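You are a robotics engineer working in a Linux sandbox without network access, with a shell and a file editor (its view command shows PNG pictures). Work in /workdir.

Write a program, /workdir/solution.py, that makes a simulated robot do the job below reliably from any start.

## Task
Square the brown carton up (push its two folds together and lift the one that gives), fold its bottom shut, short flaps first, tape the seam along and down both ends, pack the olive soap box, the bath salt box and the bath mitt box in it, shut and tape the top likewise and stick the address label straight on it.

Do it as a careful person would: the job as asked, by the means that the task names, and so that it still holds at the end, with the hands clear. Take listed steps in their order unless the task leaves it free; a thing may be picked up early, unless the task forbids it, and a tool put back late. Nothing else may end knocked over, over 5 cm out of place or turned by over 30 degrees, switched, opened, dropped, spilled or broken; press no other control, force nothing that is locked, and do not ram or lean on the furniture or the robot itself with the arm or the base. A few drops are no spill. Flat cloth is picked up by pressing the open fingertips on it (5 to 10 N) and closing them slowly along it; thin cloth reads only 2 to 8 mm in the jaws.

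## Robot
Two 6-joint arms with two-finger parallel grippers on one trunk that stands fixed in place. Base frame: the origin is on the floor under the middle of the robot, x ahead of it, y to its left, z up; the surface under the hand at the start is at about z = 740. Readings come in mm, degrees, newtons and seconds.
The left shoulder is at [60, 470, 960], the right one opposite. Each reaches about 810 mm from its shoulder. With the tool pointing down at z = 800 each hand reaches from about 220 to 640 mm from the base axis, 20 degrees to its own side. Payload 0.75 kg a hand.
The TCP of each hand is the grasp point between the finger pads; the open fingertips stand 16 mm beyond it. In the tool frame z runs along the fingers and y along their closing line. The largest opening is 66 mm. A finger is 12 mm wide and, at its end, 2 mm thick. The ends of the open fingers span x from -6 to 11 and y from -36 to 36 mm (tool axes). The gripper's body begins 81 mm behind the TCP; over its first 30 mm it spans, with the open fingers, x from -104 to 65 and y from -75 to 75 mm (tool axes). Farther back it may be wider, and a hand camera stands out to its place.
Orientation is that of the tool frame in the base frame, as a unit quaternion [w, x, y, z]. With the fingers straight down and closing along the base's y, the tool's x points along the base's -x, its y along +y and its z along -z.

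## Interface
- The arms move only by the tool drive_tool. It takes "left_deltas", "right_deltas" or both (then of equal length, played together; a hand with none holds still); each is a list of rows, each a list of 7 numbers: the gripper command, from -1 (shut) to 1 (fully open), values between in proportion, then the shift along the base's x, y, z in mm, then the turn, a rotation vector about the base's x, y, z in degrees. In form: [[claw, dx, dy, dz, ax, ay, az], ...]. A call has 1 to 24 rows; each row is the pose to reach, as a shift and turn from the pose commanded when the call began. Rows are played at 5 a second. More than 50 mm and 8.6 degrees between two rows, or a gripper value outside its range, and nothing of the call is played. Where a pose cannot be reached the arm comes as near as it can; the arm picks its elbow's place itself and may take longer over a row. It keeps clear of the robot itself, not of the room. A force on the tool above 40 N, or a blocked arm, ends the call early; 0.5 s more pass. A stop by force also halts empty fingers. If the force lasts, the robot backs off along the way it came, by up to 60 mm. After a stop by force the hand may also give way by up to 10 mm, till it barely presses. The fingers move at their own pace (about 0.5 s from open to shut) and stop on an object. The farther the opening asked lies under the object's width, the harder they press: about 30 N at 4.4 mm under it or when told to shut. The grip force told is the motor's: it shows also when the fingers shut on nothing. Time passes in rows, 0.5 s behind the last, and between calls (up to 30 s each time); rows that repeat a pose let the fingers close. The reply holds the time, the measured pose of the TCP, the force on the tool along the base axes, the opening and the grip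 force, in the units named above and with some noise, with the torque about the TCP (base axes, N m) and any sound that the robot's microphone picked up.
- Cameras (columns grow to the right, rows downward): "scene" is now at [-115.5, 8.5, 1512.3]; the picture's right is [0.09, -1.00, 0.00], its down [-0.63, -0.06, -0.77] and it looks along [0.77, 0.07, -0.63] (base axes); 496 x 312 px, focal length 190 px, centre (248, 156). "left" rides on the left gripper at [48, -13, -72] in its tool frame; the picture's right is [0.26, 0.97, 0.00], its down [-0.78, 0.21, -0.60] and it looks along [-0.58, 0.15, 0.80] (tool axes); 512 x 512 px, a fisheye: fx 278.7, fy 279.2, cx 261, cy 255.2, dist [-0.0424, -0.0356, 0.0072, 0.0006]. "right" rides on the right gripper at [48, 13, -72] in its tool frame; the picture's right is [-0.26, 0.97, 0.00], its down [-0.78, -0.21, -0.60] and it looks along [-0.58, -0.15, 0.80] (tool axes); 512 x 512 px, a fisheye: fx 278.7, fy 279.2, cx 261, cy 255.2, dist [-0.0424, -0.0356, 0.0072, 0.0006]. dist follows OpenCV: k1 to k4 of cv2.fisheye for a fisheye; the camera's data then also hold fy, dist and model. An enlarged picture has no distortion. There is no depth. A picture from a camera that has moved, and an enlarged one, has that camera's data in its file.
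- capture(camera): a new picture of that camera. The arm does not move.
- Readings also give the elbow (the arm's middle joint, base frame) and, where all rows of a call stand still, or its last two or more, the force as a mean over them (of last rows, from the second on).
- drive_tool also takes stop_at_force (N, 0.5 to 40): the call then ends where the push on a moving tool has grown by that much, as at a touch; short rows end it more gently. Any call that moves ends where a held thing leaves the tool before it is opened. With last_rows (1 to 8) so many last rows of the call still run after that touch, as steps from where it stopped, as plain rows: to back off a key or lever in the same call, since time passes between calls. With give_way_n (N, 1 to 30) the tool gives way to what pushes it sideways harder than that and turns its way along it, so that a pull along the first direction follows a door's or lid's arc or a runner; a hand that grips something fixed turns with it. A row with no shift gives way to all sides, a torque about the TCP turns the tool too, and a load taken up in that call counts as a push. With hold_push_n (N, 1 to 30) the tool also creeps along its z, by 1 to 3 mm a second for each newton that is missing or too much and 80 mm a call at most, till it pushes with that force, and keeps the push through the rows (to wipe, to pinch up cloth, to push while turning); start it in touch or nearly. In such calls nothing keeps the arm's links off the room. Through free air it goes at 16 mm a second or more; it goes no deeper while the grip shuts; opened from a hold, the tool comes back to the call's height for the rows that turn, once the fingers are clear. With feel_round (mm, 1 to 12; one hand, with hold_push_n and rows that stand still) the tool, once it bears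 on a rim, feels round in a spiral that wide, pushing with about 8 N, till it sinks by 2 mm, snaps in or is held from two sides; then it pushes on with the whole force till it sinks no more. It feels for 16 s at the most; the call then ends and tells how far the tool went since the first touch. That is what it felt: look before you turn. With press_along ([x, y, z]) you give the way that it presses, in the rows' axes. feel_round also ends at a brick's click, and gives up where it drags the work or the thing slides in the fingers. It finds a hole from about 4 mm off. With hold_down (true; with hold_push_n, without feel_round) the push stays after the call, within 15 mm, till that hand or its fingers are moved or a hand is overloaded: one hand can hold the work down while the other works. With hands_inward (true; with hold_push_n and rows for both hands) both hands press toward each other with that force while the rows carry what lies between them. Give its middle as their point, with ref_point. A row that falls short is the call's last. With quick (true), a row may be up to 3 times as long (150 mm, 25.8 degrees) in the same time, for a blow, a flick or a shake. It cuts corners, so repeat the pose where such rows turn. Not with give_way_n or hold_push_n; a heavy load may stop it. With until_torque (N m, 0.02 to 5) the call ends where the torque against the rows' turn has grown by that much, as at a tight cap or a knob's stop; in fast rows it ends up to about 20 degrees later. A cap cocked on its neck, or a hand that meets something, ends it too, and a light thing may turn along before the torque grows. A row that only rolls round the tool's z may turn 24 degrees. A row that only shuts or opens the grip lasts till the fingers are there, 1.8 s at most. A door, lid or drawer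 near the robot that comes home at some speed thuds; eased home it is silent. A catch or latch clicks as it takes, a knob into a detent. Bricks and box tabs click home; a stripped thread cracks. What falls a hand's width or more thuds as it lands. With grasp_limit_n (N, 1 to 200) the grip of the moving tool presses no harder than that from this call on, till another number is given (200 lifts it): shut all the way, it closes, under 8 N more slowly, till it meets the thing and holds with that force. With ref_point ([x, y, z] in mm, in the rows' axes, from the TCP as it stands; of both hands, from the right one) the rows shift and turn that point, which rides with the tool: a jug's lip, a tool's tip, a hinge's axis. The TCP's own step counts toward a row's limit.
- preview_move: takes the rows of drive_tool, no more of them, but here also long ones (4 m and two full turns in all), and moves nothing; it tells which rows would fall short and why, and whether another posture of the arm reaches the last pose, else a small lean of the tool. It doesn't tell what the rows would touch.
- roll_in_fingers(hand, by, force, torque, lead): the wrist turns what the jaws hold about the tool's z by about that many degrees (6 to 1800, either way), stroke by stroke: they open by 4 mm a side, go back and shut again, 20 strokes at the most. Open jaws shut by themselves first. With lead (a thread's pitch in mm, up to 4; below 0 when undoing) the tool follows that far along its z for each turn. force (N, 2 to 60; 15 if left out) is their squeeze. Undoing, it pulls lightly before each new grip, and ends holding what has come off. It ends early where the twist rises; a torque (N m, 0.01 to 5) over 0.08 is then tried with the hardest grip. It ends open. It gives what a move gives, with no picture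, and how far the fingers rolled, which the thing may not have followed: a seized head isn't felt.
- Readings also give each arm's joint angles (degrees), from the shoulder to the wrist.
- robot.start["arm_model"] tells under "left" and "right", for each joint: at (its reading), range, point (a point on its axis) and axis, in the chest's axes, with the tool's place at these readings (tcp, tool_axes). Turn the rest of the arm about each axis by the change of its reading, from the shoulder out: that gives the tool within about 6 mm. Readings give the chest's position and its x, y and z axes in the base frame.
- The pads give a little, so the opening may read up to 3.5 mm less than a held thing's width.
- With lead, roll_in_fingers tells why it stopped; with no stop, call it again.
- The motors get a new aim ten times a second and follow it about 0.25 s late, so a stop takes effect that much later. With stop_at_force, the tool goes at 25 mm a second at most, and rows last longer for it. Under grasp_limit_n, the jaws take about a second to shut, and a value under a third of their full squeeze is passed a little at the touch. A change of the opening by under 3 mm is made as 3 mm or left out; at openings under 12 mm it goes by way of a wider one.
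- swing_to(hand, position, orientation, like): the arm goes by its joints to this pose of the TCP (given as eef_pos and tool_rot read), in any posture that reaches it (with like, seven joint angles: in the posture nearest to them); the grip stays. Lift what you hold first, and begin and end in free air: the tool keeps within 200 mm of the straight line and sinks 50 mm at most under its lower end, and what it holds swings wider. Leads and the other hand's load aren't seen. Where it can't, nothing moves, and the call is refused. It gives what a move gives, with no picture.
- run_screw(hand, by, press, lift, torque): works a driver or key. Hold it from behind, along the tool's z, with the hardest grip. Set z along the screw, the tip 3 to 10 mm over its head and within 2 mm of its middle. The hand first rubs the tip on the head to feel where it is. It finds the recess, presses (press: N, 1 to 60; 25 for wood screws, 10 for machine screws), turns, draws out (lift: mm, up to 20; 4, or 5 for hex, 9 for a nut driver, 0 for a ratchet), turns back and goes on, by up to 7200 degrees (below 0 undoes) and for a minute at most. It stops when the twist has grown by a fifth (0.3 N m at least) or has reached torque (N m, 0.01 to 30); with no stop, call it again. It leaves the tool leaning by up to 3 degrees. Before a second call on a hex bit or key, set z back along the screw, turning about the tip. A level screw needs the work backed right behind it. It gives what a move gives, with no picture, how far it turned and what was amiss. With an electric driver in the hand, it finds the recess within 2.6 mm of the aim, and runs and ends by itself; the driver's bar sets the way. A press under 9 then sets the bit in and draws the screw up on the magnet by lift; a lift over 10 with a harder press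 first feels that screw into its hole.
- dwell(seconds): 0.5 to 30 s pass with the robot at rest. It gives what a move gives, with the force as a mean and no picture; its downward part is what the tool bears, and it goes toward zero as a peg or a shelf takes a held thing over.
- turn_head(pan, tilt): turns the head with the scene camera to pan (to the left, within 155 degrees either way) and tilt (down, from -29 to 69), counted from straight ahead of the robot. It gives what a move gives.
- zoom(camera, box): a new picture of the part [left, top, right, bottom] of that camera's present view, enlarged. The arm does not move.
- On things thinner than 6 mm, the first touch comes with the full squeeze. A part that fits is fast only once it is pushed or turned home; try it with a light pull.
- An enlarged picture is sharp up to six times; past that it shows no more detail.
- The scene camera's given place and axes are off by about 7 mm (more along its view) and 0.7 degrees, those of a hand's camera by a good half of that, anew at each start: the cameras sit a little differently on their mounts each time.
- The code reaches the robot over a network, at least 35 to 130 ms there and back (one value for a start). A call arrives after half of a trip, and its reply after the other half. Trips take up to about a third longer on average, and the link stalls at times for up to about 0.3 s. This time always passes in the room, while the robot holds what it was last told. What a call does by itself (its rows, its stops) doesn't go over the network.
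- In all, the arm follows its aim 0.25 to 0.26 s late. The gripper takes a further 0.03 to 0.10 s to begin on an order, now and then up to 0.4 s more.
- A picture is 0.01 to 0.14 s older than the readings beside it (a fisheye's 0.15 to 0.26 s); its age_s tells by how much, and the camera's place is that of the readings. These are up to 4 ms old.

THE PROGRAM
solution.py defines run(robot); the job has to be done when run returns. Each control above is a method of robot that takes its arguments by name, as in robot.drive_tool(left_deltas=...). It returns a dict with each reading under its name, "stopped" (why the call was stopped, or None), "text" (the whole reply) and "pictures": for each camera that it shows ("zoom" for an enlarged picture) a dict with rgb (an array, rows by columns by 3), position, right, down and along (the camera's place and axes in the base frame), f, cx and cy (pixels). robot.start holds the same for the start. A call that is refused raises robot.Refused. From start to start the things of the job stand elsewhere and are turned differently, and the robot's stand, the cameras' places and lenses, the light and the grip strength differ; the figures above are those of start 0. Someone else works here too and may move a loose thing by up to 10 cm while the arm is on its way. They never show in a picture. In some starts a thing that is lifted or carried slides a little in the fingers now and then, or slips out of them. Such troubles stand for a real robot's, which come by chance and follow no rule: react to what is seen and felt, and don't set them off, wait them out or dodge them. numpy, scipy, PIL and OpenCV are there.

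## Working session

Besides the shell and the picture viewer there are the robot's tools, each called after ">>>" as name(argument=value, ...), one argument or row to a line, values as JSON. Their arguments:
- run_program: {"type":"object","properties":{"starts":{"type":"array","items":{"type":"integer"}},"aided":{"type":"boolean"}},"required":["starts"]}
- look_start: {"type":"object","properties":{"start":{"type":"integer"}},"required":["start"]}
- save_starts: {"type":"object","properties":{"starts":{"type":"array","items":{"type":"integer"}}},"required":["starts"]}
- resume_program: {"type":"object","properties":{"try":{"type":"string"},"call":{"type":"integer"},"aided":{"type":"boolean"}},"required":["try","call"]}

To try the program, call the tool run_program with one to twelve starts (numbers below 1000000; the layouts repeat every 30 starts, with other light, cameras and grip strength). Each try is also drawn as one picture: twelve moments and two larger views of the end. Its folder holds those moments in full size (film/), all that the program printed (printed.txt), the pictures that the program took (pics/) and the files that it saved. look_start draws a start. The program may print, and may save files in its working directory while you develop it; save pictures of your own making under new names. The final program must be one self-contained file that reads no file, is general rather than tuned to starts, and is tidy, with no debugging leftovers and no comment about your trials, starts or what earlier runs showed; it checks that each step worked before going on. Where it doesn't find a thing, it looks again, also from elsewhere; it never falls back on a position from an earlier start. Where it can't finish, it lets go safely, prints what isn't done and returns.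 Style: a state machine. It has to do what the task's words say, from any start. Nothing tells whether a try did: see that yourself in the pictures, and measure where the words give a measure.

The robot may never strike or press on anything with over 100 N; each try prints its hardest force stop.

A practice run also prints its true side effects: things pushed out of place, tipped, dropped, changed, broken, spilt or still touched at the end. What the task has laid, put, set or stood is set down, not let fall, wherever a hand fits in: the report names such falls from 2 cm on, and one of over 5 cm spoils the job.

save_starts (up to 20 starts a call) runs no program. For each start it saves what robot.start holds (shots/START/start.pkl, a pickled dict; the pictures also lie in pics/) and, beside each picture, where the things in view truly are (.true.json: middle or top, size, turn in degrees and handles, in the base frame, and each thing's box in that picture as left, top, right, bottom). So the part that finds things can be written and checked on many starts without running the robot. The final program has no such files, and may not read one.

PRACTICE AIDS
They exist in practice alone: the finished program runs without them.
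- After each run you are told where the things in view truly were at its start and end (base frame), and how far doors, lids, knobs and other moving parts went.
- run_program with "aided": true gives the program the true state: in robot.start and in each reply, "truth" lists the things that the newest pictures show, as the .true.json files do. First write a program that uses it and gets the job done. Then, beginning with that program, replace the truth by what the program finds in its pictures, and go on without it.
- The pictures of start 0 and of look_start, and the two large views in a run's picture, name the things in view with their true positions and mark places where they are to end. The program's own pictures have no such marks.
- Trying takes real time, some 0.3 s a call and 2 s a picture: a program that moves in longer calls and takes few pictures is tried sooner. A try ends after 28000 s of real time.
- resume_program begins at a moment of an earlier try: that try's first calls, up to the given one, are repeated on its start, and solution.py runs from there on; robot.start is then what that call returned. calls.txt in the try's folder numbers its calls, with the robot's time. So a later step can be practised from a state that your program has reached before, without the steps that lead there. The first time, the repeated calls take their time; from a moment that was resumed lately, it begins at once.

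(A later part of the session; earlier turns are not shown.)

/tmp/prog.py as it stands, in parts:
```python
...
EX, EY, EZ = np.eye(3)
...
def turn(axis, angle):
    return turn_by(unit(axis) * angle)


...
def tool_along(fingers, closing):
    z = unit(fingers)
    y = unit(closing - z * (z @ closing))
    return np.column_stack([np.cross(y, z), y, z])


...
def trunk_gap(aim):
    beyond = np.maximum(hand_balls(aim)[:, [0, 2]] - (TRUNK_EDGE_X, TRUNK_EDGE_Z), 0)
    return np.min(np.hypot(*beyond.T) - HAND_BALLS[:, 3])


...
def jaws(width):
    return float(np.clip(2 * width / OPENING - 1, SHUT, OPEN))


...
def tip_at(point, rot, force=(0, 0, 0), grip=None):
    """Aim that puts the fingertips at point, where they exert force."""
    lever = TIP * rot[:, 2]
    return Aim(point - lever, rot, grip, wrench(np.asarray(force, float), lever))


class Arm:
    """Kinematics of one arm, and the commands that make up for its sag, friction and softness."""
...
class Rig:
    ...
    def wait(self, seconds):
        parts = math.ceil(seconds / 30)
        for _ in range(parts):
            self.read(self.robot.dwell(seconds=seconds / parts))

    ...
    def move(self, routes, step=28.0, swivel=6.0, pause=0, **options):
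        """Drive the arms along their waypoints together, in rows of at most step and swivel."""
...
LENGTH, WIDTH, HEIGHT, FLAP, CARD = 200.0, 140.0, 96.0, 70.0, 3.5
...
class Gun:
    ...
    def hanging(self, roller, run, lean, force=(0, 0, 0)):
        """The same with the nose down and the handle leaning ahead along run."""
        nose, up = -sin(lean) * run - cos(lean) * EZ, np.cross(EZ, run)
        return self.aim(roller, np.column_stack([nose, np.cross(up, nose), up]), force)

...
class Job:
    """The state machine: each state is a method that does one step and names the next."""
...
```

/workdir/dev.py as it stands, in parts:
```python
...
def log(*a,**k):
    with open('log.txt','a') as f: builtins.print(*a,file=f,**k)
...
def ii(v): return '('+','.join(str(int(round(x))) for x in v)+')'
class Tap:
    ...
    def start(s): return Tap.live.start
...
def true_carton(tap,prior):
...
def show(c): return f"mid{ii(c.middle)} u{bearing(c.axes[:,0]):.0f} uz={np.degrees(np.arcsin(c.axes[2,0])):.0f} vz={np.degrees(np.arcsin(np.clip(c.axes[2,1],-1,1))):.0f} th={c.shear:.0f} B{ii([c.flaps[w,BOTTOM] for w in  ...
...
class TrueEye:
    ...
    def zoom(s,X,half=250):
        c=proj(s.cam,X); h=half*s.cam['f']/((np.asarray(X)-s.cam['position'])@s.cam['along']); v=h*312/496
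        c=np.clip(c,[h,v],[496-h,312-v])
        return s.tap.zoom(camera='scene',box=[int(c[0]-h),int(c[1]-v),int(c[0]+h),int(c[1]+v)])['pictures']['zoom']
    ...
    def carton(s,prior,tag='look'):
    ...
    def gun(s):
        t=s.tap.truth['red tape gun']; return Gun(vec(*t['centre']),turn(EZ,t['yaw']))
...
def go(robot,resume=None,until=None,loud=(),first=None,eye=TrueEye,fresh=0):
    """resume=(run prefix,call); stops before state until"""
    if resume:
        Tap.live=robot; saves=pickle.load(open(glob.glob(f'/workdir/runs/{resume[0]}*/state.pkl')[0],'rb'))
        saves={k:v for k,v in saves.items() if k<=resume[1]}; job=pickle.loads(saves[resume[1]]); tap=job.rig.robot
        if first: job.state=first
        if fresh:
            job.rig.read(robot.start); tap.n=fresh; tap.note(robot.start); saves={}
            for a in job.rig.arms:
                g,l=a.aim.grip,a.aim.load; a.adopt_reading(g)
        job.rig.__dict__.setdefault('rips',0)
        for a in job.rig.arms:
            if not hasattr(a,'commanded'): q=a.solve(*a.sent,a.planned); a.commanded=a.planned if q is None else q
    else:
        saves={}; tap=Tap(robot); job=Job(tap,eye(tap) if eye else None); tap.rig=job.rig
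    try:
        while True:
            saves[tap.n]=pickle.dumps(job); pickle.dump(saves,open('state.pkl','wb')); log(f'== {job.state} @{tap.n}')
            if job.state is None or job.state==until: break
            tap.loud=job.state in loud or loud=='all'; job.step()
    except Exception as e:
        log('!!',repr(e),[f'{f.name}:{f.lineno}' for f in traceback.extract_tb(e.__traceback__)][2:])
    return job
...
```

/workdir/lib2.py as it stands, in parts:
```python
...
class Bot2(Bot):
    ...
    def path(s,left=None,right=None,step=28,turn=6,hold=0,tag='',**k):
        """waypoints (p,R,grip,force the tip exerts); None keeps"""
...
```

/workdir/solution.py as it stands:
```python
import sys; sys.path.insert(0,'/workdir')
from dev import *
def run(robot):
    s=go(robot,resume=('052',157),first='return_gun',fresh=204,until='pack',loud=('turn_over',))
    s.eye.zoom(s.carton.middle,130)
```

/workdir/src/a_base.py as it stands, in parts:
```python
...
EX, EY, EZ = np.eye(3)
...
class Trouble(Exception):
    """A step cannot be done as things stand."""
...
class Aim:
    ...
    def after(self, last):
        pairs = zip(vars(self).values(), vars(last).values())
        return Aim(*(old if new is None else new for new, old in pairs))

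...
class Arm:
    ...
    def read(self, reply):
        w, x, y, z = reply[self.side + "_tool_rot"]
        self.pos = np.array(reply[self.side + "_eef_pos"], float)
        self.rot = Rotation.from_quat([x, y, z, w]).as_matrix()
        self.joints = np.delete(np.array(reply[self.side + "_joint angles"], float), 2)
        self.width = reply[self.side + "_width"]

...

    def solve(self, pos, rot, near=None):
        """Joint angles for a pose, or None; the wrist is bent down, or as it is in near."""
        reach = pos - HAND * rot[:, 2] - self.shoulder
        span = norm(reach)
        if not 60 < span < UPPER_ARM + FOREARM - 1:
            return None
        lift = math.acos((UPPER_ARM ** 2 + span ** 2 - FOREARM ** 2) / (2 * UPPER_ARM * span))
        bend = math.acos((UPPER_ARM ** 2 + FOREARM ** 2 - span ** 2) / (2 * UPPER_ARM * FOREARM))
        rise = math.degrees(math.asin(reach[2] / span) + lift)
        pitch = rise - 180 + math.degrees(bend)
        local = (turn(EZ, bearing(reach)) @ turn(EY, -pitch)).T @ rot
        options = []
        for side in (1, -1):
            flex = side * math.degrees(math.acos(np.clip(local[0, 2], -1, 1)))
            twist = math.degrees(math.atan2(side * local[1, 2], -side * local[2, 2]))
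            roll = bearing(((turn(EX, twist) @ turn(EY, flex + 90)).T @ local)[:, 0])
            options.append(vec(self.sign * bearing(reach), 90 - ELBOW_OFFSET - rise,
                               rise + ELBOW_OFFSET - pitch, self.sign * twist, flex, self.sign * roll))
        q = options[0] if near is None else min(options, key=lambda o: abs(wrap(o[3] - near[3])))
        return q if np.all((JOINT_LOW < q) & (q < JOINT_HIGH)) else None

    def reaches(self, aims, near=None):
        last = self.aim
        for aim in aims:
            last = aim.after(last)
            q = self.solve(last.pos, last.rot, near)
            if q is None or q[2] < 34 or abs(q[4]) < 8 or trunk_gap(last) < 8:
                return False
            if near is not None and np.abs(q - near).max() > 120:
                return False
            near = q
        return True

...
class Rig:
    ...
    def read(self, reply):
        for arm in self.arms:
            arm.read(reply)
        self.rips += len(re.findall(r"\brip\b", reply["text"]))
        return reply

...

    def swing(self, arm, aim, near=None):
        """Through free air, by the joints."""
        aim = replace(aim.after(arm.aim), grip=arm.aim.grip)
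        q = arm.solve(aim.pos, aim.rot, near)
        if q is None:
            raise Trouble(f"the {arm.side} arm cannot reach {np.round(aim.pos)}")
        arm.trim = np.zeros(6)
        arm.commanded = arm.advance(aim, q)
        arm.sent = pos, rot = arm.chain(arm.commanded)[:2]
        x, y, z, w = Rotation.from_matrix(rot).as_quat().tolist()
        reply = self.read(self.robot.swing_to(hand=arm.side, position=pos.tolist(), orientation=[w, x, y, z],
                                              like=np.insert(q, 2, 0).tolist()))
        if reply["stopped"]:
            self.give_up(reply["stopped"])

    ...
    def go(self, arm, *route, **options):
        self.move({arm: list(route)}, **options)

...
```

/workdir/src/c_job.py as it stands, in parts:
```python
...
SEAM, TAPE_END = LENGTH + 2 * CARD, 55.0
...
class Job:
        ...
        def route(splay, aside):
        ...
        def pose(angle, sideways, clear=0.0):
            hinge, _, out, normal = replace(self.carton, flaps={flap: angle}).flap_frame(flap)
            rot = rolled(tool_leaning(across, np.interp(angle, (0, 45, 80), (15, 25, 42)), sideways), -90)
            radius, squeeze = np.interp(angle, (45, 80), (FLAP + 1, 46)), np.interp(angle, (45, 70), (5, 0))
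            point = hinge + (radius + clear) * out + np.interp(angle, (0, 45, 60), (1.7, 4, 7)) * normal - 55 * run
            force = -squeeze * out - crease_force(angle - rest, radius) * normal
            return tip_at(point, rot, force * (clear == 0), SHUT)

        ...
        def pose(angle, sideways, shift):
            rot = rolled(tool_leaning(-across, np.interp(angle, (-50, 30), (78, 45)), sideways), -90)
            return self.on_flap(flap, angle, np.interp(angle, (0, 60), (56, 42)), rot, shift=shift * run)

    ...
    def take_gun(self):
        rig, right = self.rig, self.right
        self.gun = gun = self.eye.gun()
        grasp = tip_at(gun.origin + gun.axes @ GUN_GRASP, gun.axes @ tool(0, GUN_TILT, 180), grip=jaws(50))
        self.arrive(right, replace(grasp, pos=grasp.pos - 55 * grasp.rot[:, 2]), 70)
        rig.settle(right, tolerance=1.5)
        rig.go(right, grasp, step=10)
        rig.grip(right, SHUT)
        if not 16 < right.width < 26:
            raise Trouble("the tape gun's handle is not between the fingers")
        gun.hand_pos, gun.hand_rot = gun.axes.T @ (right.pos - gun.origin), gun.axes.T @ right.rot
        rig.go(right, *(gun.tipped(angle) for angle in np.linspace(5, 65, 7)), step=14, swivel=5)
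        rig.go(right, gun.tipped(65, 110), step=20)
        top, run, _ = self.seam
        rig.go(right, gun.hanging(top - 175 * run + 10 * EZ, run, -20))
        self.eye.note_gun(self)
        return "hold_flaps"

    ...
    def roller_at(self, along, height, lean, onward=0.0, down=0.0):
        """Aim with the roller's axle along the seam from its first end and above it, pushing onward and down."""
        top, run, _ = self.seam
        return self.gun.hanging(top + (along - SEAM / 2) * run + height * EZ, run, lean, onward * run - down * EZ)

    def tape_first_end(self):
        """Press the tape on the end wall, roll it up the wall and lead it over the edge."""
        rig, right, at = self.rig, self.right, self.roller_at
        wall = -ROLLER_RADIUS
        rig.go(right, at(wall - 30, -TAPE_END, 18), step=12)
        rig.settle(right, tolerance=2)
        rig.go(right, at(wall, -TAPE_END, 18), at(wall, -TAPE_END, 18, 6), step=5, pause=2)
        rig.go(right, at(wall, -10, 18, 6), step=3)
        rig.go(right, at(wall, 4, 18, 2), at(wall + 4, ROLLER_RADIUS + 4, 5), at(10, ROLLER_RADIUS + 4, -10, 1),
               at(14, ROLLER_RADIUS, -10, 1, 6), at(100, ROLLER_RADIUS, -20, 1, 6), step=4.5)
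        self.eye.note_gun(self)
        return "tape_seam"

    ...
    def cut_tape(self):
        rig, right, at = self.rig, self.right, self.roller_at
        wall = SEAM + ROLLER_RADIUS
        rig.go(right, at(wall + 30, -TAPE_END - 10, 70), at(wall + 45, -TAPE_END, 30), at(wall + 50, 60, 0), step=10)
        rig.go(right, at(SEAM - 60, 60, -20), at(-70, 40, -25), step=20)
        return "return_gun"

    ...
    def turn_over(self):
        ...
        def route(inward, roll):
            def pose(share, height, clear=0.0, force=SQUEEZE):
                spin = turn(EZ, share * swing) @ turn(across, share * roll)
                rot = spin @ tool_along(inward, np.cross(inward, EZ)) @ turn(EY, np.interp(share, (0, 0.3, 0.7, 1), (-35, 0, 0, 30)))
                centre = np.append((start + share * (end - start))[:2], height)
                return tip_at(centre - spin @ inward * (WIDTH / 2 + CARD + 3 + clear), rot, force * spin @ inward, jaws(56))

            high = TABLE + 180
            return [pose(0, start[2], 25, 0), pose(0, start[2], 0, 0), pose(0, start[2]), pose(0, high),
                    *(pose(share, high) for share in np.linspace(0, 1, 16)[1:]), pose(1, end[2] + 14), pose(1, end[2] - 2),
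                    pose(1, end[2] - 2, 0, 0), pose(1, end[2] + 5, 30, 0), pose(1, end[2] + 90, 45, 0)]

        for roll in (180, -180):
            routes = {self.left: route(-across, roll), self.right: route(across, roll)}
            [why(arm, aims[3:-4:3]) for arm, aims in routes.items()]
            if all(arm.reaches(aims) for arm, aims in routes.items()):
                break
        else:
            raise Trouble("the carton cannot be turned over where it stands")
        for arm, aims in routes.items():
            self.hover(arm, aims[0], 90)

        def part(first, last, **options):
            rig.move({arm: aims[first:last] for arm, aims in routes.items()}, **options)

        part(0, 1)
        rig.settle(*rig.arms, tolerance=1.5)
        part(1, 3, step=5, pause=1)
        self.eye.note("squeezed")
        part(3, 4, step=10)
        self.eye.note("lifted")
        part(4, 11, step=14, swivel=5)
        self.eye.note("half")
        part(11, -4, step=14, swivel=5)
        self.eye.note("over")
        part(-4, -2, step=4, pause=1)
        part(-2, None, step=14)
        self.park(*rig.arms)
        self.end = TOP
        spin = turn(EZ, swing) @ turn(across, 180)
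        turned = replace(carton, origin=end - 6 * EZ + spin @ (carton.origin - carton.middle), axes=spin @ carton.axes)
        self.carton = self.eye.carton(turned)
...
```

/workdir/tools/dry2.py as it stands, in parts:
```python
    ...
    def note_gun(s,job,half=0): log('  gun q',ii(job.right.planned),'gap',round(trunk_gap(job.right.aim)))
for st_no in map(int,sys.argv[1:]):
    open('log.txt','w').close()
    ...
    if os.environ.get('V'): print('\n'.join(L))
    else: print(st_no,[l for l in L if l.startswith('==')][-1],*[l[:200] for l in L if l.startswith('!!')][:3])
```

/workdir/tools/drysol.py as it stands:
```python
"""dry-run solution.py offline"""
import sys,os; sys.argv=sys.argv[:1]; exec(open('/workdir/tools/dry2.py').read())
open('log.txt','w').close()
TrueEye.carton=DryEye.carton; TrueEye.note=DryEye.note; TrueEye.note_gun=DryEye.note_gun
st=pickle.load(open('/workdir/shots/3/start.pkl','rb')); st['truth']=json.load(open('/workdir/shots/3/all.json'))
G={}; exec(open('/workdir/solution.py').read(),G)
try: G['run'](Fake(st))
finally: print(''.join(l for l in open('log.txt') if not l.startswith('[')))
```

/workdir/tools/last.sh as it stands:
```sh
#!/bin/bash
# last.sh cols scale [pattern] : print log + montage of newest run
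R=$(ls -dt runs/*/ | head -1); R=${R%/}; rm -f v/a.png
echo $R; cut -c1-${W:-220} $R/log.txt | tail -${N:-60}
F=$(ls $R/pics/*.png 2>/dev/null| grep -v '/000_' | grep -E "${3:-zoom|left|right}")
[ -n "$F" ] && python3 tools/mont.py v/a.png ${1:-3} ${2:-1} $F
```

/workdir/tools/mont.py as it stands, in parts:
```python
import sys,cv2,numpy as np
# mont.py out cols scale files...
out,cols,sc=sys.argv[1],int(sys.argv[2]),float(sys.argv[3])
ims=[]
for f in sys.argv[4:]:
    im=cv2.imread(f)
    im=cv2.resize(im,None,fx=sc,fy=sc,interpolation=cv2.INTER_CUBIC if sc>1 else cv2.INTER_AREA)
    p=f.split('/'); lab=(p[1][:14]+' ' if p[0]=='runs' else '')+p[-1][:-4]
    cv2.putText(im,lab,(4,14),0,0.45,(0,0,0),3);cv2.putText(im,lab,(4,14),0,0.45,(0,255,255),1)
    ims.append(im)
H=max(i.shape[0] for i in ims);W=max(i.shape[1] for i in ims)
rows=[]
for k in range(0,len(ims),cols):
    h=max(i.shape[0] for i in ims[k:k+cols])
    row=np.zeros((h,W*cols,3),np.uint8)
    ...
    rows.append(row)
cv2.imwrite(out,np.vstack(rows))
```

```bash
cd /workdir && python3 - <<'EOF'
s=open('src/a_base.py').read()
s=s.replace('''    def solve(self, pos, rot, near=None):
        """Joint angles for a pose, or None; the wrist is bent down, or as it is in near."""''','''    def solve(self, pos, rot, near=None, flex_sign=1):
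        """Joint angles for a pose, or None; the wrist is bent as it is in near, or else by flex_sign."""''')
s=s.replace("        for side in (1, -1):\n            flex","        for side in (flex_sign, -flex_sign):\n            flex")
s=s.replace('''    def reaches(self, aims, near=None):
        last = self.aim
        for aim in aims:
            last = aim.after(last)
            q = self.solve(last.pos, last.rot, near)
            if q is None or q[2] < 34 or''','''    def reaches(self, aims, near=None, flex_sign=1):
        last = self.aim
        for aim in aims:
            last = aim.after(last)
            q = self.solve(last.pos, last.rot, near, flex_sign)
            if q is None or q[2] < 34 or''')
s=s.replace("def swing(self, arm, aim, near=None):","def swing(self, arm, aim, flex_sign=1):").replace("q = arm.solve(aim.pos, aim.rot, near)\n        if q is None:\n            raise Trouble(f\"the {arm.side} arm cannot reach {np.round(aim.pos)}\")\n        arm.trim","q = arm.solve(aim.pos, aim.rot, flex_sign=flex_sign)\n        if q is None:\n            raise Trouble(f\"the {arm.side} arm cannot reach {np.round(aim.pos)}\")\n        arm.trim")
open('src/a_base.py','w').write(s)
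s=open('src/c_job.py').read()
a=s.index("        for roll in (180, -180):\n"); b=s.index("        def part(first")
s=s[:a]+'''        for roll in (180, -180):
            routes = {self.left: route(-across, roll), self.right: route(across, roll)}
            signs = {arm: [sign for sign in (1, -1) if arm.reaches(aims, flex_sign=sign)] for arm, aims in routes.items()}
            if all(signs.values()):
                break
        else:
            raise Trouble("the carton cannot be turned over where it stands")
        for arm, aims in routes.items():
            rig.swing(arm, aims[0], signs[arm][0])

'''+s[b:]
s=s.replace("return [pose(0, start[2], 25, 0), pose(0, start[2], 0, 0),","return [pose(0, start[2] + 75, 50, 0), pose(0, start[2], 25, 0), pose(0, start[2], 0, 0),")
s=s.replace("part(0, 1)","part(1, 2)").replace("part(1, 3, step=5","part(2, 4, step=5").replace("part(3, 4, step=10)","part(4, 5, step=10)").replace("part(4, 11,","part(5, 12,").replace("part(11, -4,","part(12, -4,")
s=s.replace("rig.go(right, at(SEAM - 60, 60, -20), at(-70, 40, -25), step=20)","rig.go(right, at(SEAM - 60, 60, -20), self.gun_ready(), step=20)")
s=s.replace("""        top, run, _ = self.seam
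        rig.go(right, gun.hanging(top - 175 * run + 10 * EZ, run, -20))
""","""        rig.go(right, self.gun_ready())
""").replace('''    def tape_first_end(self):''','''    def gun_ready(self):
        return self.roller_at(-60, 25, 5)

    def tape_first_end(self):''')
open('src/c_job.py','w').write(s)
EOF
U=pack python3 tools/dry2.py 3 0 8 ; python3 tools/drysol.py | tail
```

```text
3 == pack @158
0 == turn_over @146 !! Trouble('the carton cannot be turned over where it stands') ['turn_over:957']
8 == pack @158
Traceback (most recent call last):
  File "/workdir/tools/drysol.py", line 7, in <module>
    try: G['run'](Fake(st))
         ~~~~~~~~^^^^^^^^^^
  File "<string>", line 4, in run
  File "/workdir/dev.py", line 114, in go
    job.rig.read(robot.start); tap.n=fresh; tap.note(robot.start); saves={}
    ~~~~~~~~~~~~^^^^^^^^^^^^^
  File "/tmp/prog.py", line 312, in read
    self.rips += len(re.findall(r"\brip\b", reply["text"]))
    ^^^^^^^^^
AttributeError: 'Rig' object has no attribute 'rips'
```

```bash
cd /workdir && python3 - <<'EOF'
s=open('dev.py').read()
s=s.replace("        job.rig.__dict__.setdefault('rips',0)\n","").replace("        if first: job.state=first\n","        if first: job.state=first\n        job.rig.__dict__.setdefault('rips',0)\n")
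open('dev.py','w').write(s)
EOF
python3 tools/drysol.py | tail -4
```

```text
== return_gun @204
== turn_over @215
== pack @227
```

>>> resume_program(
  try="059_start3",
  call=204,
  aided=true,
)

```text
start 3: the program ran to its end; ended at 388 s after 6 calls; force stops 4, the hardest at 40 N; side effects: parcel gun is still touched; picture: runs/060_start3/film.png
truly, at the start (base frame, mm): olive soap box middle [395.0, 375.0, 776.0], turned -132.0 degrees; brown carton inside top [439.0, 23.0, 813.0], turned -89.0 degrees; bath salt box middle [426.0, 293.0, 781.0], turned -132.0 degrees; bath mitt box middle [507.0, 267.0, 779.0], turned -132.0 degrees; address label middle [475.0, -552.0, 815.0], turned -69.0 degrees; brown carton back bottom flap middle [400.0, -118.0, 751.0], turned to 0.0 degrees (shut 90.0, open 0.0); brown carton back wall middle [484.0, -116.0, 751.0], turned to 178.0 degrees (shut 90.0, open 0.0); brown carton front bottom flap middle [397.0, 22.0, 742.0], turned to 0.0 degrees (shut 90.0, open 0.0); brown carton left bottom flap middle [400.0, 52.0, 748.0], turned to 0.0 degrees (shut 90.0, open 0.0); brown carton left wall middle [480.0, 54.0, 748.0], turned to 2.0 degrees (shut 90.0, open 0.0); brown carton back top flap middle [568.0, -114.0, 751.0], turned to 0.0 degrees (shut 90.0, open 0.0); red tape gun middle [432.0, -338.0, 769.0], turned -8.0 degrees; gift board middle [439.0, 308.0, 744.0], turned -132.0 degrees; brown carton front top flap middle [565.0, 26.0, 742.0], turned to 0.0 degrees (shut 90.0, open 0.0); brown carton left top flap middle [560.0, 56.0, 748.0], turned to 0.0 degrees (shut 90.0, open 0.0)
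truly, at the end (base frame, mm): brown carton middle [340.0, -94.0, 859.0], turned -28.0 degrees; olive soap box middle [395.0, 375.0, 776.0], turned -132.0 degrees; brown carton inside top [373.0, -31.0, 901.0], turned -28.0 degrees; bath salt box middle [426.0, 293.0, 781.0], turned -132.0 degrees; bath mitt box middle [507.0, 267.0, 779.0], turned -132.0 degrees; address label middle [475.0, -552.0, 815.0], turned -69.0 degrees; red tape gun middle [635.0, -158.0, 992.0], turned 153.0 degrees; brown carton back bottom flap middle [395.0, -1.0, 907.0], turned to 90.3 degrees (shut 90.0, open 0.0); brown carton back wall middle [412.0, 30.0, 859.0], turned to 92.4 degrees (shut 90.0, open 0.0); brown carton right bottom flap middle [435.0, -62.0, 903.0], turned to 90.0 degrees (shut 90.0, open 0.0); brown carton left bottom flap middle [316.0, -2.0, 903.0], turned to 90.0 degrees (shut 90.0, open 0.0); brown carton front bottom flap middle [356.0, -63.0, 907.0], turned to 90.2 degrees (shut 90.0, open 0.0); brown carton right wall middle [466.0, -79.0, 859.0], turned to 87.6 degrees (shut 90.0, open 0.0); carton leaflet middle [820.0, -39.0, 873.0], turned -88.0 degrees; brown carton left wall middle [286.0, 16.0, 859.0], turned to 87.6 degrees (shut 90.0, open 0.0); brown carton left top flap middle [286.0, 16.0, 779.0], turned to 0.0 degrees (shut 90.0, open 0.0)
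truly, parts that move: brown carton back bottom flap turns from 90 (shut) to 0 (open) degrees: 0 at the start, 0 to 90.3 on the way, 90.3 at the end; brown carton back wall turns from 90 (shut) to 0 (open) degrees: 178 at the start, 92.4 to 178 on the way, 92.4 at the end; brown carton front bottom flap turns from 90 (shut) to 0 (open) degrees: 0 at the start, 0 to 90.3 on the way, 90.2 at the end; brown carton left bottom flap turns from 90 (shut) to 0 (open) degrees: 0 at the start, 0 to 90 on the way, 90 at the end; brown carton left wall turns from 90 (shut) to 0 (open) degrees: 2 at the start, 2 to 87.6 on the way, 87.6 at the end; brown carton back top flap turns from 90 (shut) to 0 (open) degrees: 0 at the start, 0 to 0 on the way, 0 at the end; brown carton front top flap turns from 90 (shut) to 0 (open) degrees: 0 at the start, 0 to 3.1 on the way, 2 at the end; brown carton left top flap turns from 90 (shut) to 0 (open) degrees: 0 at the start, 0 to 0 on the way, 0 at the end
```

```bash
cd /workdir && W=330 tools/last.sh 3 1.0; cat runs/060_start3/calls.txt | tail -7; ls runs/060_start3 runs/060_start3/film
```

```text
runs/060_start3
== return_gun @204
[207] drive R p(645,-163,1084) e[166.2 200.2  10.1] F(-14,-3,-6) w21.7 stopped in row 6 (right hand): the force on the tool passed its limit at 40 N (the readings are from after the stop); the commanded pose is now the measured one
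[208] drive L p(450,99,1091) e[-0.8  0.8 14.3] F(6,-3,2) w65.9 R p(648,-153,1076) e[169.4 210.1   2. ] F(1,0,-2) w21.7 stopped in row 24 (right hand): the force on the tool passed its limit at 40 N (the readings are from after the stop); the commanded pose is now the measured one
[209] drive L p(451,99,1099) e[ 0.1  0.7 22.5] F(6,-3,4) w65.9 R p(650,-156,1050) e[171.3 206.6 -23.6] F(-10,-4,-5) w21.7 stopped in row 13 (right hand): the force on the tool passed its limit at 40 N (the readings are from after the stop); the commanded pose is now the measured one
!! Trouble('a move was stopped (stopped in row 13 (right hand): the force on the tool passed its limit at 40 N (the readings are from after the stop); the commanded pose is now the measured one)') ['return_gun:917', 'go:379', 'move:347', 'play:359', 'play:359', 'play:361', 'give_up:376']
204 374.4 s capture
205 375.2 s drive_tool
206 377.3 s drive_tool
207 378.9 s drive_tool
208 384.5 s drive_tool
209 387.5 s drive_tool
210 387.5 s zoom
runs/060_start3:
calls.txt
film
film.png
log.txt
pics
printed.txt
solution.py
state.pkl

runs/060_start3/film:
00_278s.png
01_294s.png
02_294s.png
03_312s.png
04_328s.png
05_328s.png
06_346s.png
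07_346s.png
08_365s.png
09_384s.png
10_384s.png
11_388s.png
```

```bash
cd /workdir && python3 - <<'EOF'
s=open('tools/dry2.py').read()
s=s.replace("for st_no in map","""adv=Arm.advance; low={}
def advance(a,aim,q=None):
    r=adv(a,aim,q); k=a.side[0]; low[k]=min(low.get(k,999),a.planned[2]); low['gap']=min(low.get('gap',999),trunk_gap(aim)); return r
Arm.advance=advance
stp=Job.step
def step(j):
    low.clear(); name=j.state; stp(j); bad=[f'{k}{v:.0f}' for k,v in low.items() if v<(8 if k=='gap' else 65 if k=='r' and ('gun' in name or 'tape' in name) else 52)]
    if bad: log('!!',name,*bad)
Job.step=step
for st_no in map""").replace("if l.startswith('!!')][:3])","if l.startswith('!!')][:9])")
open('tools/dry2.py','w').write(s)
EOF
U=pack python3 tools/dry2.py 3 0 8 14 24
cat > solution.py <<'EOF'
import sys; sys.path.insert(0,'/workdir')
from dev import *
def run(robot):
    s=go(robot,resume=('052',157),until='pack',loud=('turn_over',))
    s.eye.zoom(s.carton.middle,130)
EOF
python3 tools/drysol.py | tail
```

```text
3 == pack @158 !! raise_flap l51 !! fold_near_flap l46 !! tape_last_end gap-1
0 == turn_over @146 !! slide_flat r41 !! raise_flap r39 !! fold_short_flaps r50 !! fold_near_flap r47 !! take_gun r60 gap8 !! tape_first_end r63 !! tape_last_end r37 gap-1 !! cut_tape r44 !! return_gun gap8 r64
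8 == pack @158 !! slide_flat l45 !! raise_flap l41 !! make_room l46 !! square l48 !! fold_near_flap l46 !! tape_last_end gap-1
14 == pack @158 !! fold_near_flap l46 !! tape_last_end gap-1
24 == tape_last_end @128 !! slide_flat r49 !! raise_flap r43 !! fold_short_flaps r43 !! fold_near_flap r37 !! take_gun r54 !! tape_first_end r58 !! Trouble('the right arm cannot reach [115. 223. 992.]') ['step:519', 'tape_last_end:899', 'go:379', 'move:346', 'advance:32', 'advance:248']
== tape_seam @162
  gun q (52,3,95,32,25,-26) gap 297
== tape_last_end @169
  gun q (104,48,81,-97,72,48) gap 0
!! tape_last_end gap0
== cut_tape @173
== return_gun @176
== turn_over @187
== pack @199
```

>>> resume_program(
  try="052_start3",
  call=157,
  aided=true,
)

```text
start 3: the program ran to its end; ended at 404 s after 55 calls; force stops 3, the hardest at 40 N; side effects: parcel is still touched; parcel back bottom is still touched; picture: runs/061_start3/film.png
truly, at the start (base frame, mm): olive soap box middle [395.0, 375.0, 776.0], turned -132.0 degrees; brown carton inside top [439.0, 23.0, 813.0], turned -89.0 degrees; bath salt box middle [426.0, 293.0, 781.0], turned -132.0 degrees; bath mitt box middle [507.0, 267.0, 779.0], turned -132.0 degrees; address label middle [475.0, -552.0, 815.0], turned -69.0 degrees; brown carton back bottom flap middle [400.0, -118.0, 751.0], turned to 0.0 degrees (shut 90.0, open 0.0); brown carton back wall middle [484.0, -116.0, 751.0], turned to 178.0 degrees (shut 90.0, open 0.0); brown carton front bottom flap middle [397.0, 22.0, 742.0], turned to 0.0 degrees (shut 90.0, open 0.0); brown carton left bottom flap middle [400.0, 52.0, 748.0], turned to 0.0 degrees (shut 90.0, open 0.0); brown carton left wall middle [480.0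, 54.0, 748.0], turned to 2.0 degrees (shut 90.0, open 0.0); brown carton back top flap middle [568.0, -114.0, 751.0], turned to 0.0 degrees (shut 90.0, open 0.0); red tape gun middle [432.0, -338.0, 769.0], turned -8.0 degrees; gift board middle [439.0, 308.0, 744.0], turned -132.0 degrees; brown carton front top flap middle [565.0, 26.0, 742.0], turned to 0.0 degrees (shut 90.0, open 0.0); brown carton left top flap middle [560.0, 56.0, 748.0], turned to 0.0 degrees (shut 90.0, open 0.0)
truly, at the end (base frame, mm): brown carton middle [312.0, -66.0, 859.0], turned -1.0 degrees; olive soap box middle [395.0, 375.0, 776.0], turned -132.0 degrees; brown carton inside top [312.0, 5.0, 901.0], turned -1.0 degrees; bath salt box middle [426.0, 293.0, 781.0], turned -132.0 degrees; bath mitt box middle [507.0, 267.0, 779.0], turned -132.0 degrees; address label middle [475.0, -552.0, 815.0], turned -69.0 degrees; brown carton right bottom flap middle [381.0, 6.0, 903.0], turned to 90.0 degrees (shut 90.0, open 0.0); brown carton right wall middle [417.0, 4.0, 859.0], turned to 87.6 degrees (shut 90.0, open 0.0); brown carton front top flap middle [312.0, -67.0, 775.0], turned to -0.8 degrees (shut 90.0, open 0.0); brown carton front bottom flap middle [312.0, -31.0, 907.0], turned to 90.2 degrees (shut 90.0, open 0.0); brown carton back bottom flap middle [318.0, 41.0, 907.0], turned to 90.3 degrees (shut 90.0, open 0.0); brown carton back wall middle [319.0, 77.0, 859.0], turned to 92.4 degrees (shut 90.0, open 0.0); brown carton left bottom flap middle [249.0, 5.0, 903.0], turned to 90.0 degrees (shut 90.0, open 0.0); brown carton left wall middle [213.0, 6.0, 859.0], turned to 87.6 degrees (shut 90.0, open 0.0); brown carton left top flap middle [213.0, 6.0, 779.0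], turned to 0.0 degrees (shut 90.0, open 0.0); red tape gun middle [435.0, -345.0, 769.0], turned -11.0 degrees
truly, parts that move: brown carton back bottom flap turns from 90 (shut) to 0 (open) degrees: 0 at the start, 0 to 90.3 on the way, 90.3 at the end; brown carton back wall turns from 90 (shut) to 0 (open) degrees: 178 at the start, 92.4 to 178 on the way, 92.4 at the end; brown carton front bottom flap turns from 90 (shut) to 0 (open) degrees: 0 at the start, 0 to 90.3 on the way, 90.2 at the end; brown carton left bottom flap turns from 90 (shut) to 0 (open) degrees: 0 at the start, 0 to 90 on the way, 90 at the end; brown carton left wall turns from 90 (shut) to 0 (open) degrees: 2 at the start, 2 to 87.6 on the way, 87.6 at the end; brown carton back top flap turns from 90 (shut) to 0 (open) degrees: 0 at the start, 0 to 0 on the way, 0 at the end; brown carton front top flap turns from 90 (shut) to 0 (open) degrees: 0 at the start, -3.4 to 2.6 on the way, -0.8 at the end; brown carton left top flap turns from 90 (shut) to 0 (open) degrees: 0 at the start, 0 to 0 on the way, 0 at the end
```

```bash
cd /workdir && W=190 N=50 tools/last.sh 4 0.8
```

```text
runs/061_start3
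== tape_first_end @157
[160] drive R p(449,-57,1096) e[-7.9 10.  -2.2] F(7,0,-10) w23.2 heard: rip
[161] drive R p(516,-98,1109) e[ 45.1 -22.8  13.4] F(4,1,4) w21.8 heard: rip
[162] drive R p(468,-71,1093) e[-2.9  3.5 -2.9] F(10,6,0) w21.7 heard: rip, rip
  roller u,w,z (102,-1,8) lean -19  gun[163] true-believed in gun axes(-5,2,-1) yaw 150.0 tilt 91 w21.7 q(33,14,85,57,43,-49) []
== tape_seam @163
[169] drive R p(385,-29,1104) e[ 30.7 -16.2  -6.6] F(8,6,1) w21.7 heard: rip, rip, rip, rip, rip
[170] drive R p(346,-8,1104) e[-8.9  4.7 -6.4] F(6,7,-2) w21.7 heard: rip
  roller u,w,z (211,-5,7) lean -10  gun[171] true-believed in gun axes(-2,3,0) yaw 154.0 tilt 90 w21.7 q(54,4,96,31,25,-25) []
== tape_last_end @171
[173] drive R p(86,130,962) e[-2.4  2.3  8.7] F(0,1,-1) w21.7 heard: rip
[174] drive R p(116,119,957) e[9.4 0.2 3.3] F(-6,8,-7) w23.9 heard: rip
  roller u,w,z (215,4,-61) lean 80  gun[176] true-believed in gun axes(7,-5,5) yaw -33.0 tilt 94 w24.2 q(103,48,80,-98,73,47) []
== cut_tape @176
[178] drive R p(266,36,1168) e[2.1 0.2 0.2] F(1,4,-8) w21.8 heard: snap
== return_gun @179
  look[194] mid(375,-32,859) u-28 uz=-0 vz=-90 th=88 B(90,90,90,90) T(3,0,1,0) err 0 n1
== turn_over @194
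[195] swing L p(439,89,937) e[-2.  -1.8  0.7] F(-11,5,1) w65.9 
[196] swing R p(310,-156,936) e[ 0.7 -0.1  0.1] F(1,1,1) w49.7 
[197] drive L p(429,68,864) e[ 0.2 -1.4  2.8] F(2,-1,3) w56.0 R p(321,-133,861) e[-0.2  0.4 -0.1] F(-4,-3,4) w55.7 
[198] drive L p(428,68,859) e[-0.7 -0.9 -2. ] F(-2,1,2) w56.0 
[199] drive L p(427,70,859) e[-1.9  0.7 -2. ] F(12,-6,-5) w56.0 
[200] drive L p(428,70,860) e[-1.2  0.9 -1.3] F(4,-2,-4) w56.0 
[201] drive L p(430,69,862) e[1.2 0.2 0.7] F(-2,0,-4) w56.0 
[202] drive L p(422,49,864) e[5.3 1.9 2.8] F(5,9,1) w56.0 R p(333,-111,861) e[-0.6  0.3 -0.2] F(-7,-11,-2) w55.7 
  squeezed[203] mid(376,-31,858) u-28 uz=-0 vz=-90 th=88 B(90,90,90,90) T(1,0,1,0) err 2 n10
[204] drive L p(421,48,932) e[4.  0.6 3. ] F(4,6,-6) w56.0 R p(332,-112,926) e[-1.3 -0.4 -3.6] F(-2,-7,-7) w55.7 
  lifted[205] mid(377,-28,880) u-27 uz=0 vz=-86 th=88 B(90,90,90,90) T(1,0,1,0) err 1 n10
[206] drive L p(412,35,942) e[-12.1 -19.2  22.2] F(-2,0,14) w53.8 R p(346,-106,937) e[11.   1.3 17.3] F(2,-4,10) w53.3 
  half[207] mid(339,-12,858) u-19 uz=0 vz=-90 th=88 B(90,90,90,90) T(-3,0,1,0) err 2 n10
[208] drive L p(408,36,933) e[-22.6 -22.4 113.8] F(-12,6,1) w56.0 R p(340,-94,931) e[ -0.2   4.1 111.3] F(0,1,-7) w55.7 
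[209] drive L p(415,21,919) e[-15.6 -37.1  99.3] F(0,-1,2) w56.0 R p(341,-96,853) e[ 1.2  2.7 33.8] F(2,2,-6) w55.6 stopped in row 8 (left hand): the force on the tool passed its limit at 40
[210] drive L p(419,18,920) e[-11.  -40.1 100.3] F(4,-4,2) w56.0 R p(346,-92,853) e[ 5.9  6.5 33.5] F(4,3,-8) w55.7 stopped in row 9 (left hand): the force on the tool passed its limit at 40
[211] drive L p(418,19,920) e[-12.4 -39.6 100. ] F(-1,0,1) w56.0 R p(343,-92,853) e[ 3.3  6.3 33.6] F(0,1,-6) w55.7 stopped in row 20 (left hand): the force on the tool passed its limit at 4
!! Trouble('a move was stopped (stopped in row 20 (left hand): the force on the tool passed its limit at 40 N (the readings are from after the stop); the commanded pose is now the measured o
```

View /workdir/v/a.png

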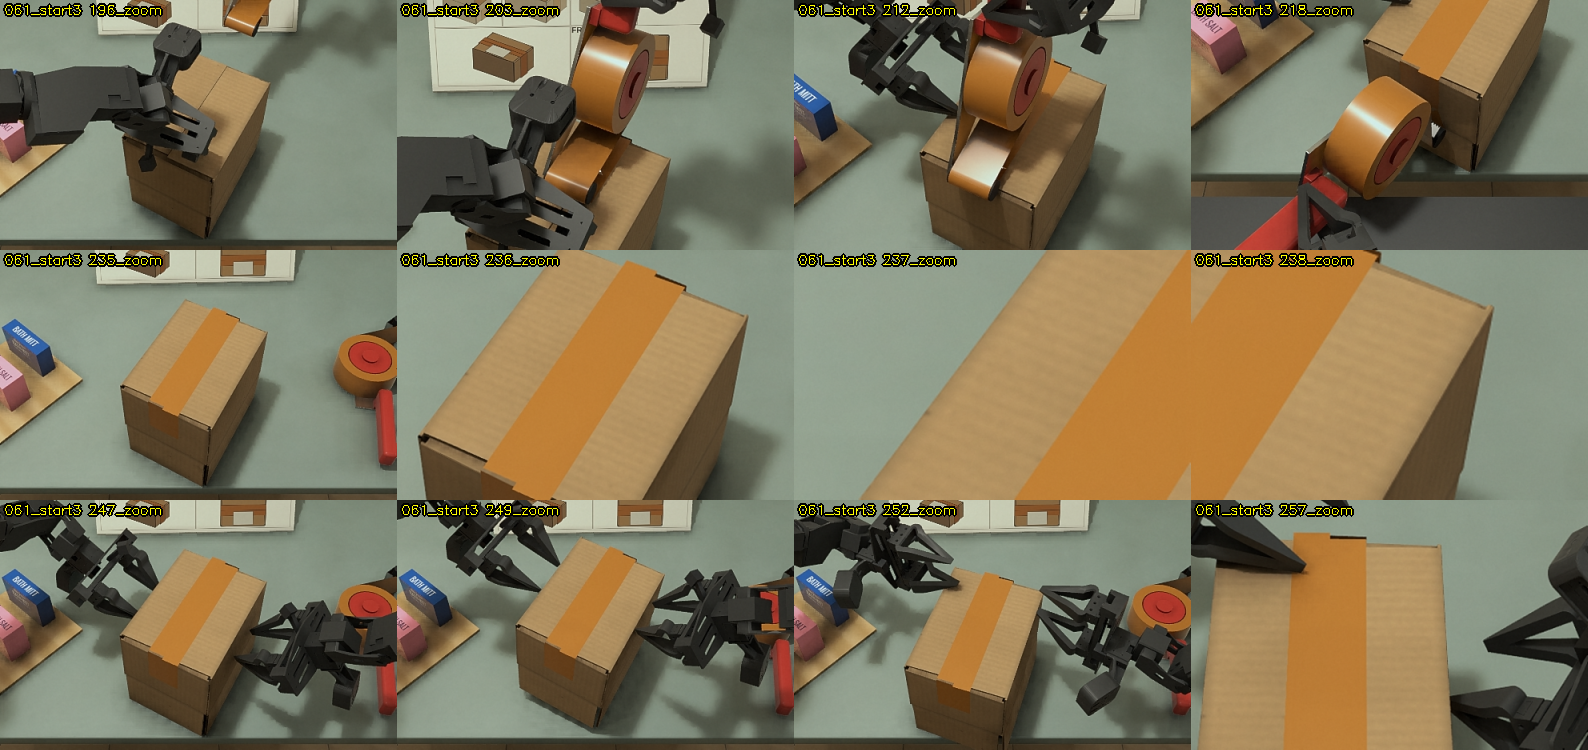

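```bash
cd /workdir && cat > solution.py <<'EOF'
import sys; sys.path.insert(0,'/workdir')
from dev import *
def run(robot):
    s=go(robot,resume=('061',194),until='turn_over'); rig,left,right=s.rig,s.left,s.right; c=s.carton
    top,run,across=s.seam; start=c.middle-6*EZ
    def poses(h,clear,F,dip):
        return {arm:tip_at(start+h*EZ-inward*(WIDTH/2+CARD+3+clear),tool_along(inward,np.cross(inward,EZ))@turn(EY,-dip),F*inward,jaws(56)) for arm,inward in ((left,-across),(right,across))}
    def see(tag):
        s.eye.zoom(start,200); d=true_carton(rig.robot,c); r=rig.robot.last
        log(tag,show(d),'tips',ii(left.tip),ii(right.tip),'gap',round((left.tip-right.tip)@across,1))
    for arm,a in poses(75,50,0,35).items(): rig.swing(arm,a,-1)
    rig.move(poses(0,25,0,35)); rig.move(poses(0,0,0,35),step=5)
    for F in (6,14):
        rig.move(poses(0,0,F,35),pause=2); see(f'F{F}')
        for h in (8,16,24): rig.move(poses(h,0,F,35),step=4); see(f' h{h}')
        rig.wait(2); see(' wait')
        rig.move(poses(0,0,F,35),step=4); see(' down')
        rig.move(poses(0,8,0,35),step=5); rig.move(poses(0,0,0,35),step=5)
EOF
python3 tools/drysol.py 2>&1| tail -2
```

```text
 down mid(375,-32,858) u-28 uz=0 vz=-90 th=88 B(90,90,90,90) T(3,0,1,0) tips (411,36,852) (339,-100,852) gap 153.0
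```

>>> resume_program(
  try="061_start3",
  call=194,
  aided=true,
)

```text
start 3: the program crashed; ended at 392 s after 19 calls; force stops 0; side effects: parcel is still touched; parcel back is still touched; picture: runs/062_start3/film.png
truly, at the start (base frame, mm): olive soap box middle [395.0, 375.0, 776.0], turned -132.0 degrees; brown carton inside top [439.0, 23.0, 813.0], turned -89.0 degrees; bath salt box middle [426.0, 293.0, 781.0], turned -132.0 degrees; bath mitt box middle [507.0, 267.0, 779.0], turned -132.0 degrees; address label middle [475.0, -552.0, 815.0], turned -69.0 degrees; brown carton back bottom flap middle [400.0, -118.0, 751.0], turned to 0.0 degrees (shut 90.0, open 0.0); brown carton back wall middle [484.0, -116.0, 751.0], turned to 178.0 degrees (shut 90.0, open 0.0); brown carton front bottom flap middle [397.0, 22.0, 742.0], turned to 0.0 degrees (shut 90.0, open 0.0); brown carton left bottom flap middle [400.0, 52.0, 748.0], turned to 0.0 degrees (shut 90.0, open 0.0); brown carton left wall middle [480.0, 54.0, 748.0], turned to 2.0 degrees (shut 90.0, open 0.0); brown carton back top flap middle [568.0, -114.0, 751.0], turned to 0.0 degrees (shut 90.0, open 0.0); red tape gun middle [432.0, -338.0, 769.0], turned -8.0 degrees; gift board middle [439.0, 308.0, 744.0], turned -132.0 degrees; brown carton front top flap middle [565.0, 26.0, 742.0], turned to 0.0 degrees (shut 90.0, open 0.0); brown carton left top flap middle [560.0, 56.0, 748.0], turned to 0.0 degrees (shut 90.0, open 0.0)
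truly, at the end (base frame, mm): brown carton middle [340.0, -94.0, 859.0], turned -27.0 degrees; olive soap box middle [395.0, 375.0, 776.0], turned -132.0 degrees; brown carton inside top [373.0, -31.0, 901.0], turned -27.0 degrees; bath salt box middle [426.0, 293.0, 781.0], turned -132.0 degrees; bath mitt box middle [507.0, 267.0, 779.0], turned -132.0 degrees; address label middle [475.0, -552.0, 815.0], turned -69.0 degrees; brown carton back wall middle [411.0, 31.0, 859.0], turned to 92.4 degrees (shut 90.0, open 0.0); brown carton back bottom flap middle [394.0, -1.0, 907.0], turned to 90.3 degrees (shut 90.0, open 0.0); brown carton front bottom flap middle [356.0, -63.0, 907.0], turned to 90.2 degrees (shut 90.0, open 0.0); brown carton front top flap middle [340.0, -94.0, 775.0], turned to 0.3 degrees (shut 90.0, open 0.0); brown carton right bottom flap middle [435.0, -61.0, 903.0], turned to 89.9 degrees (shut 90.0, open 0.0); brown carton left bottom flap middle [316.0, -3.0, 903.0], turned to 89.9 degrees (shut 90.0, open 0.0); brown carton right wall middle [466.0, -79.0, 859.0], turned to 87.6 degrees (shut 90.0, open 0.0); brown carton left wall middle [285.0, 15.0, 859.0], turned to 87.6 degrees (shut 90.0, open 0.0); brown carton left top flap middle [285.0, 15.0, 779.0], turned to 0.0 degrees (shut 90.0, open 0.0); red tape gun middle [435.0, -345.0, 769.0], turned -11.0 degrees
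truly, parts that move: brown carton back bottom flap turns from 90 (shut) to 0 (open) degrees: 0 at the start, 0 to 90.3 on the way, 90.3 at the end; brown carton back wall turns from 90 (shut) to 0 (open) degrees: 178 at the start, 92.4 to 178 on the way, 92.4 at the end; brown carton front bottom flap turns from 90 (shut) to 0 (open) degrees: 0 at the start, 0 to 90.3 on the way, 90.2 at the end; brown carton left bottom flap turns from 90 (shut) to 0 (open) degrees: 0 at the start, 0 to 90 on the way, 89.9 at the end; brown carton left wall turns from 90 (shut) to 0 (open) degrees: 2 at the start, 2 to 87.6 on the way, 87.6 at the end; brown carton back top flap turns from 90 (shut) to 0 (open) degrees: 0 at the start, 0 to 1.1 on the way, 1.1 at the end; brown carton front top flap turns from 90 (shut) to 0 (open) degrees: 0 at the start, 0 to 2.6 on the way, 0.3 at the end; brown carton left top flap turns from 90 (shut) to 0 (open) degrees: 0 at the start, 0 to 0 on the way, 0 at the end
Traceback (most recent call last):
  File "solution.py", line 14, in run
    rig.move(poses(0,0,F,35),pause=2); see(f'F{F}')
    ~~~~~~~~^^^^^^^^^^^^^^^^^^^^^^^^^
  File "/tmp/prog.py", line 347, in move
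    self.play({arm: poses + poses[-1:] * pause for arm, poses in rows.items()}, options)
    ~~~~~~~~~^^^^^^^^^^^^^^^^^^^^^^^^^^^^^^^^^^^^^^^^^^^^^^^^^^^^^^^^^^^^^^^^^^^^^^^^^^^
  File "/tmp/prog.py", line 361, in play
    self.give_up(reply["stopped"] or "out of reach")
    ~~~~~~~~~~~~^^^^^^^^^^^^^^^^^^^^^^^^^^^^^^^^^^^^
  File "/tmp/prog.py", line 376, in give_up
    raise Trouble(f"a move was stopped ({reason})")
prog.Trouble: a move was stopped (stopped in row 6 (left hand): the arm was blocked (hand on something outside); the commanded pose is now the measured one)
```

```bash
cd /workdir && W=190 N=50 tools/last.sh 4 0.8
```

```text
runs/062_start3
== turn_over @194
F6 mid(375,-31,858) u-28 uz=-0 vz=-90 th=88 B(90,90,90,90) T(1,0,1,0) tips (416,37,853) (341,-101,851) gap 157.2
 h8 mid(375,-31,859) u-27 uz=-0 vz=-89 th=88 B(90,90,90,90) T(0,0,1,0) tips (417,36,865) (338,-100,856) gap 156.9
 h16 mid(375,-31,859) u-27 uz=-0 vz=-89 th=88 B(90,90,90,90) T(0,0,1,0) tips (416,36,872) (340,-101,865) gap 157.0
 h24 mid(375,-31,859) u-27 uz=-0 vz=-89 th=88 B(90,90,90,90) T(0,0,1,0) tips (416,36,880) (339,-101,873) gap 157.1
 wait mid(376,-31,859) u-27 uz=0 vz=-89 th=88 B(90,90,90,90) T(0,0,1,0) tips (416,36,881) (339,-101,874) gap 156.8
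 down mid(376,-31,859) u-28 uz=-0 vz=-89 th=88 B(90,90,90,90) T(0,0,1,0) tips (415,37,855) (339,-100,852) gap 156.9
[213] drive L p(422,48,864) e[4.7 1.1 3. ] F(0,0,1) w56.0 R p(332,-112,860) e[-0.7 -1.3 -0.7] F(-1,0,0) w55.7 stopped in row 6 (left hand): the arm was blocked (hand on something outside); t
```

```bash
cd /workdir && cat > solution.py <<'EOF'
import sys; sys.path.insert(0,'/workdir')
from dev import *
def run(robot):
    s=go(robot,resume=('061',194),until='turn_over'); rig,left,right=s.rig,s.left,s.right; c=s.carton
    top,run,across=s.seam; start=c.middle-6*EZ
    def poses(h,clear,F,dip,up,g):
        return {arm:tip_at(start+h*EZ-inward*(WIDTH/2+CARD+3+clear),tool_along(inward,-up*np.cross(inward,EZ))@turn(EY,up*dip),F*inward,jaws(g)) for arm,inward in ((left,-across),(right,across))}
    def see(tag):
        s.eye.zoom(start,200); d=true_carton(rig.robot,c); r=rig.robot.last
        log(tag,show(d),'tips',ii(left.tip),ii(right.tip),'gap',round((left.tip-right.tip)@across,1))
    for arm,a in poses(75,50,0,30,1,56).items(): rig.swing(arm,a,1 if arm is left else -1)
    for dip,g,F in ((30,56,6),(5,56,6),(5,0,6),(5,56,8.5)):
        rig.move(poses(0,15,0,dip,1,g),pause=2); rig.move(poses(0,0,0,dip,1,g),step=5)
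        rig.move(poses(0,0,F,dip,1,g),pause=2); see(f'dip{dip} g{g} F{F}')
        rig.move(poses(18,0,F,dip,1,g),step=4); see(f' up')
        rig.wait(2); see(' wait')
        rig.move(poses(0,0,F,dip,1,g),step=4)
        rig.move(poses(0,15,0,dip,1,g),step=5)
EOF
python3 tools/drysol.py 2>&1| tail -2
```

```text
 wait mid(375,-32,858) u-28 uz=0 vz=-90 th=88 B(90,90,90,90) T(3,0,1,0) tips (411,36,870) (339,-100,870) gap 153.0
```

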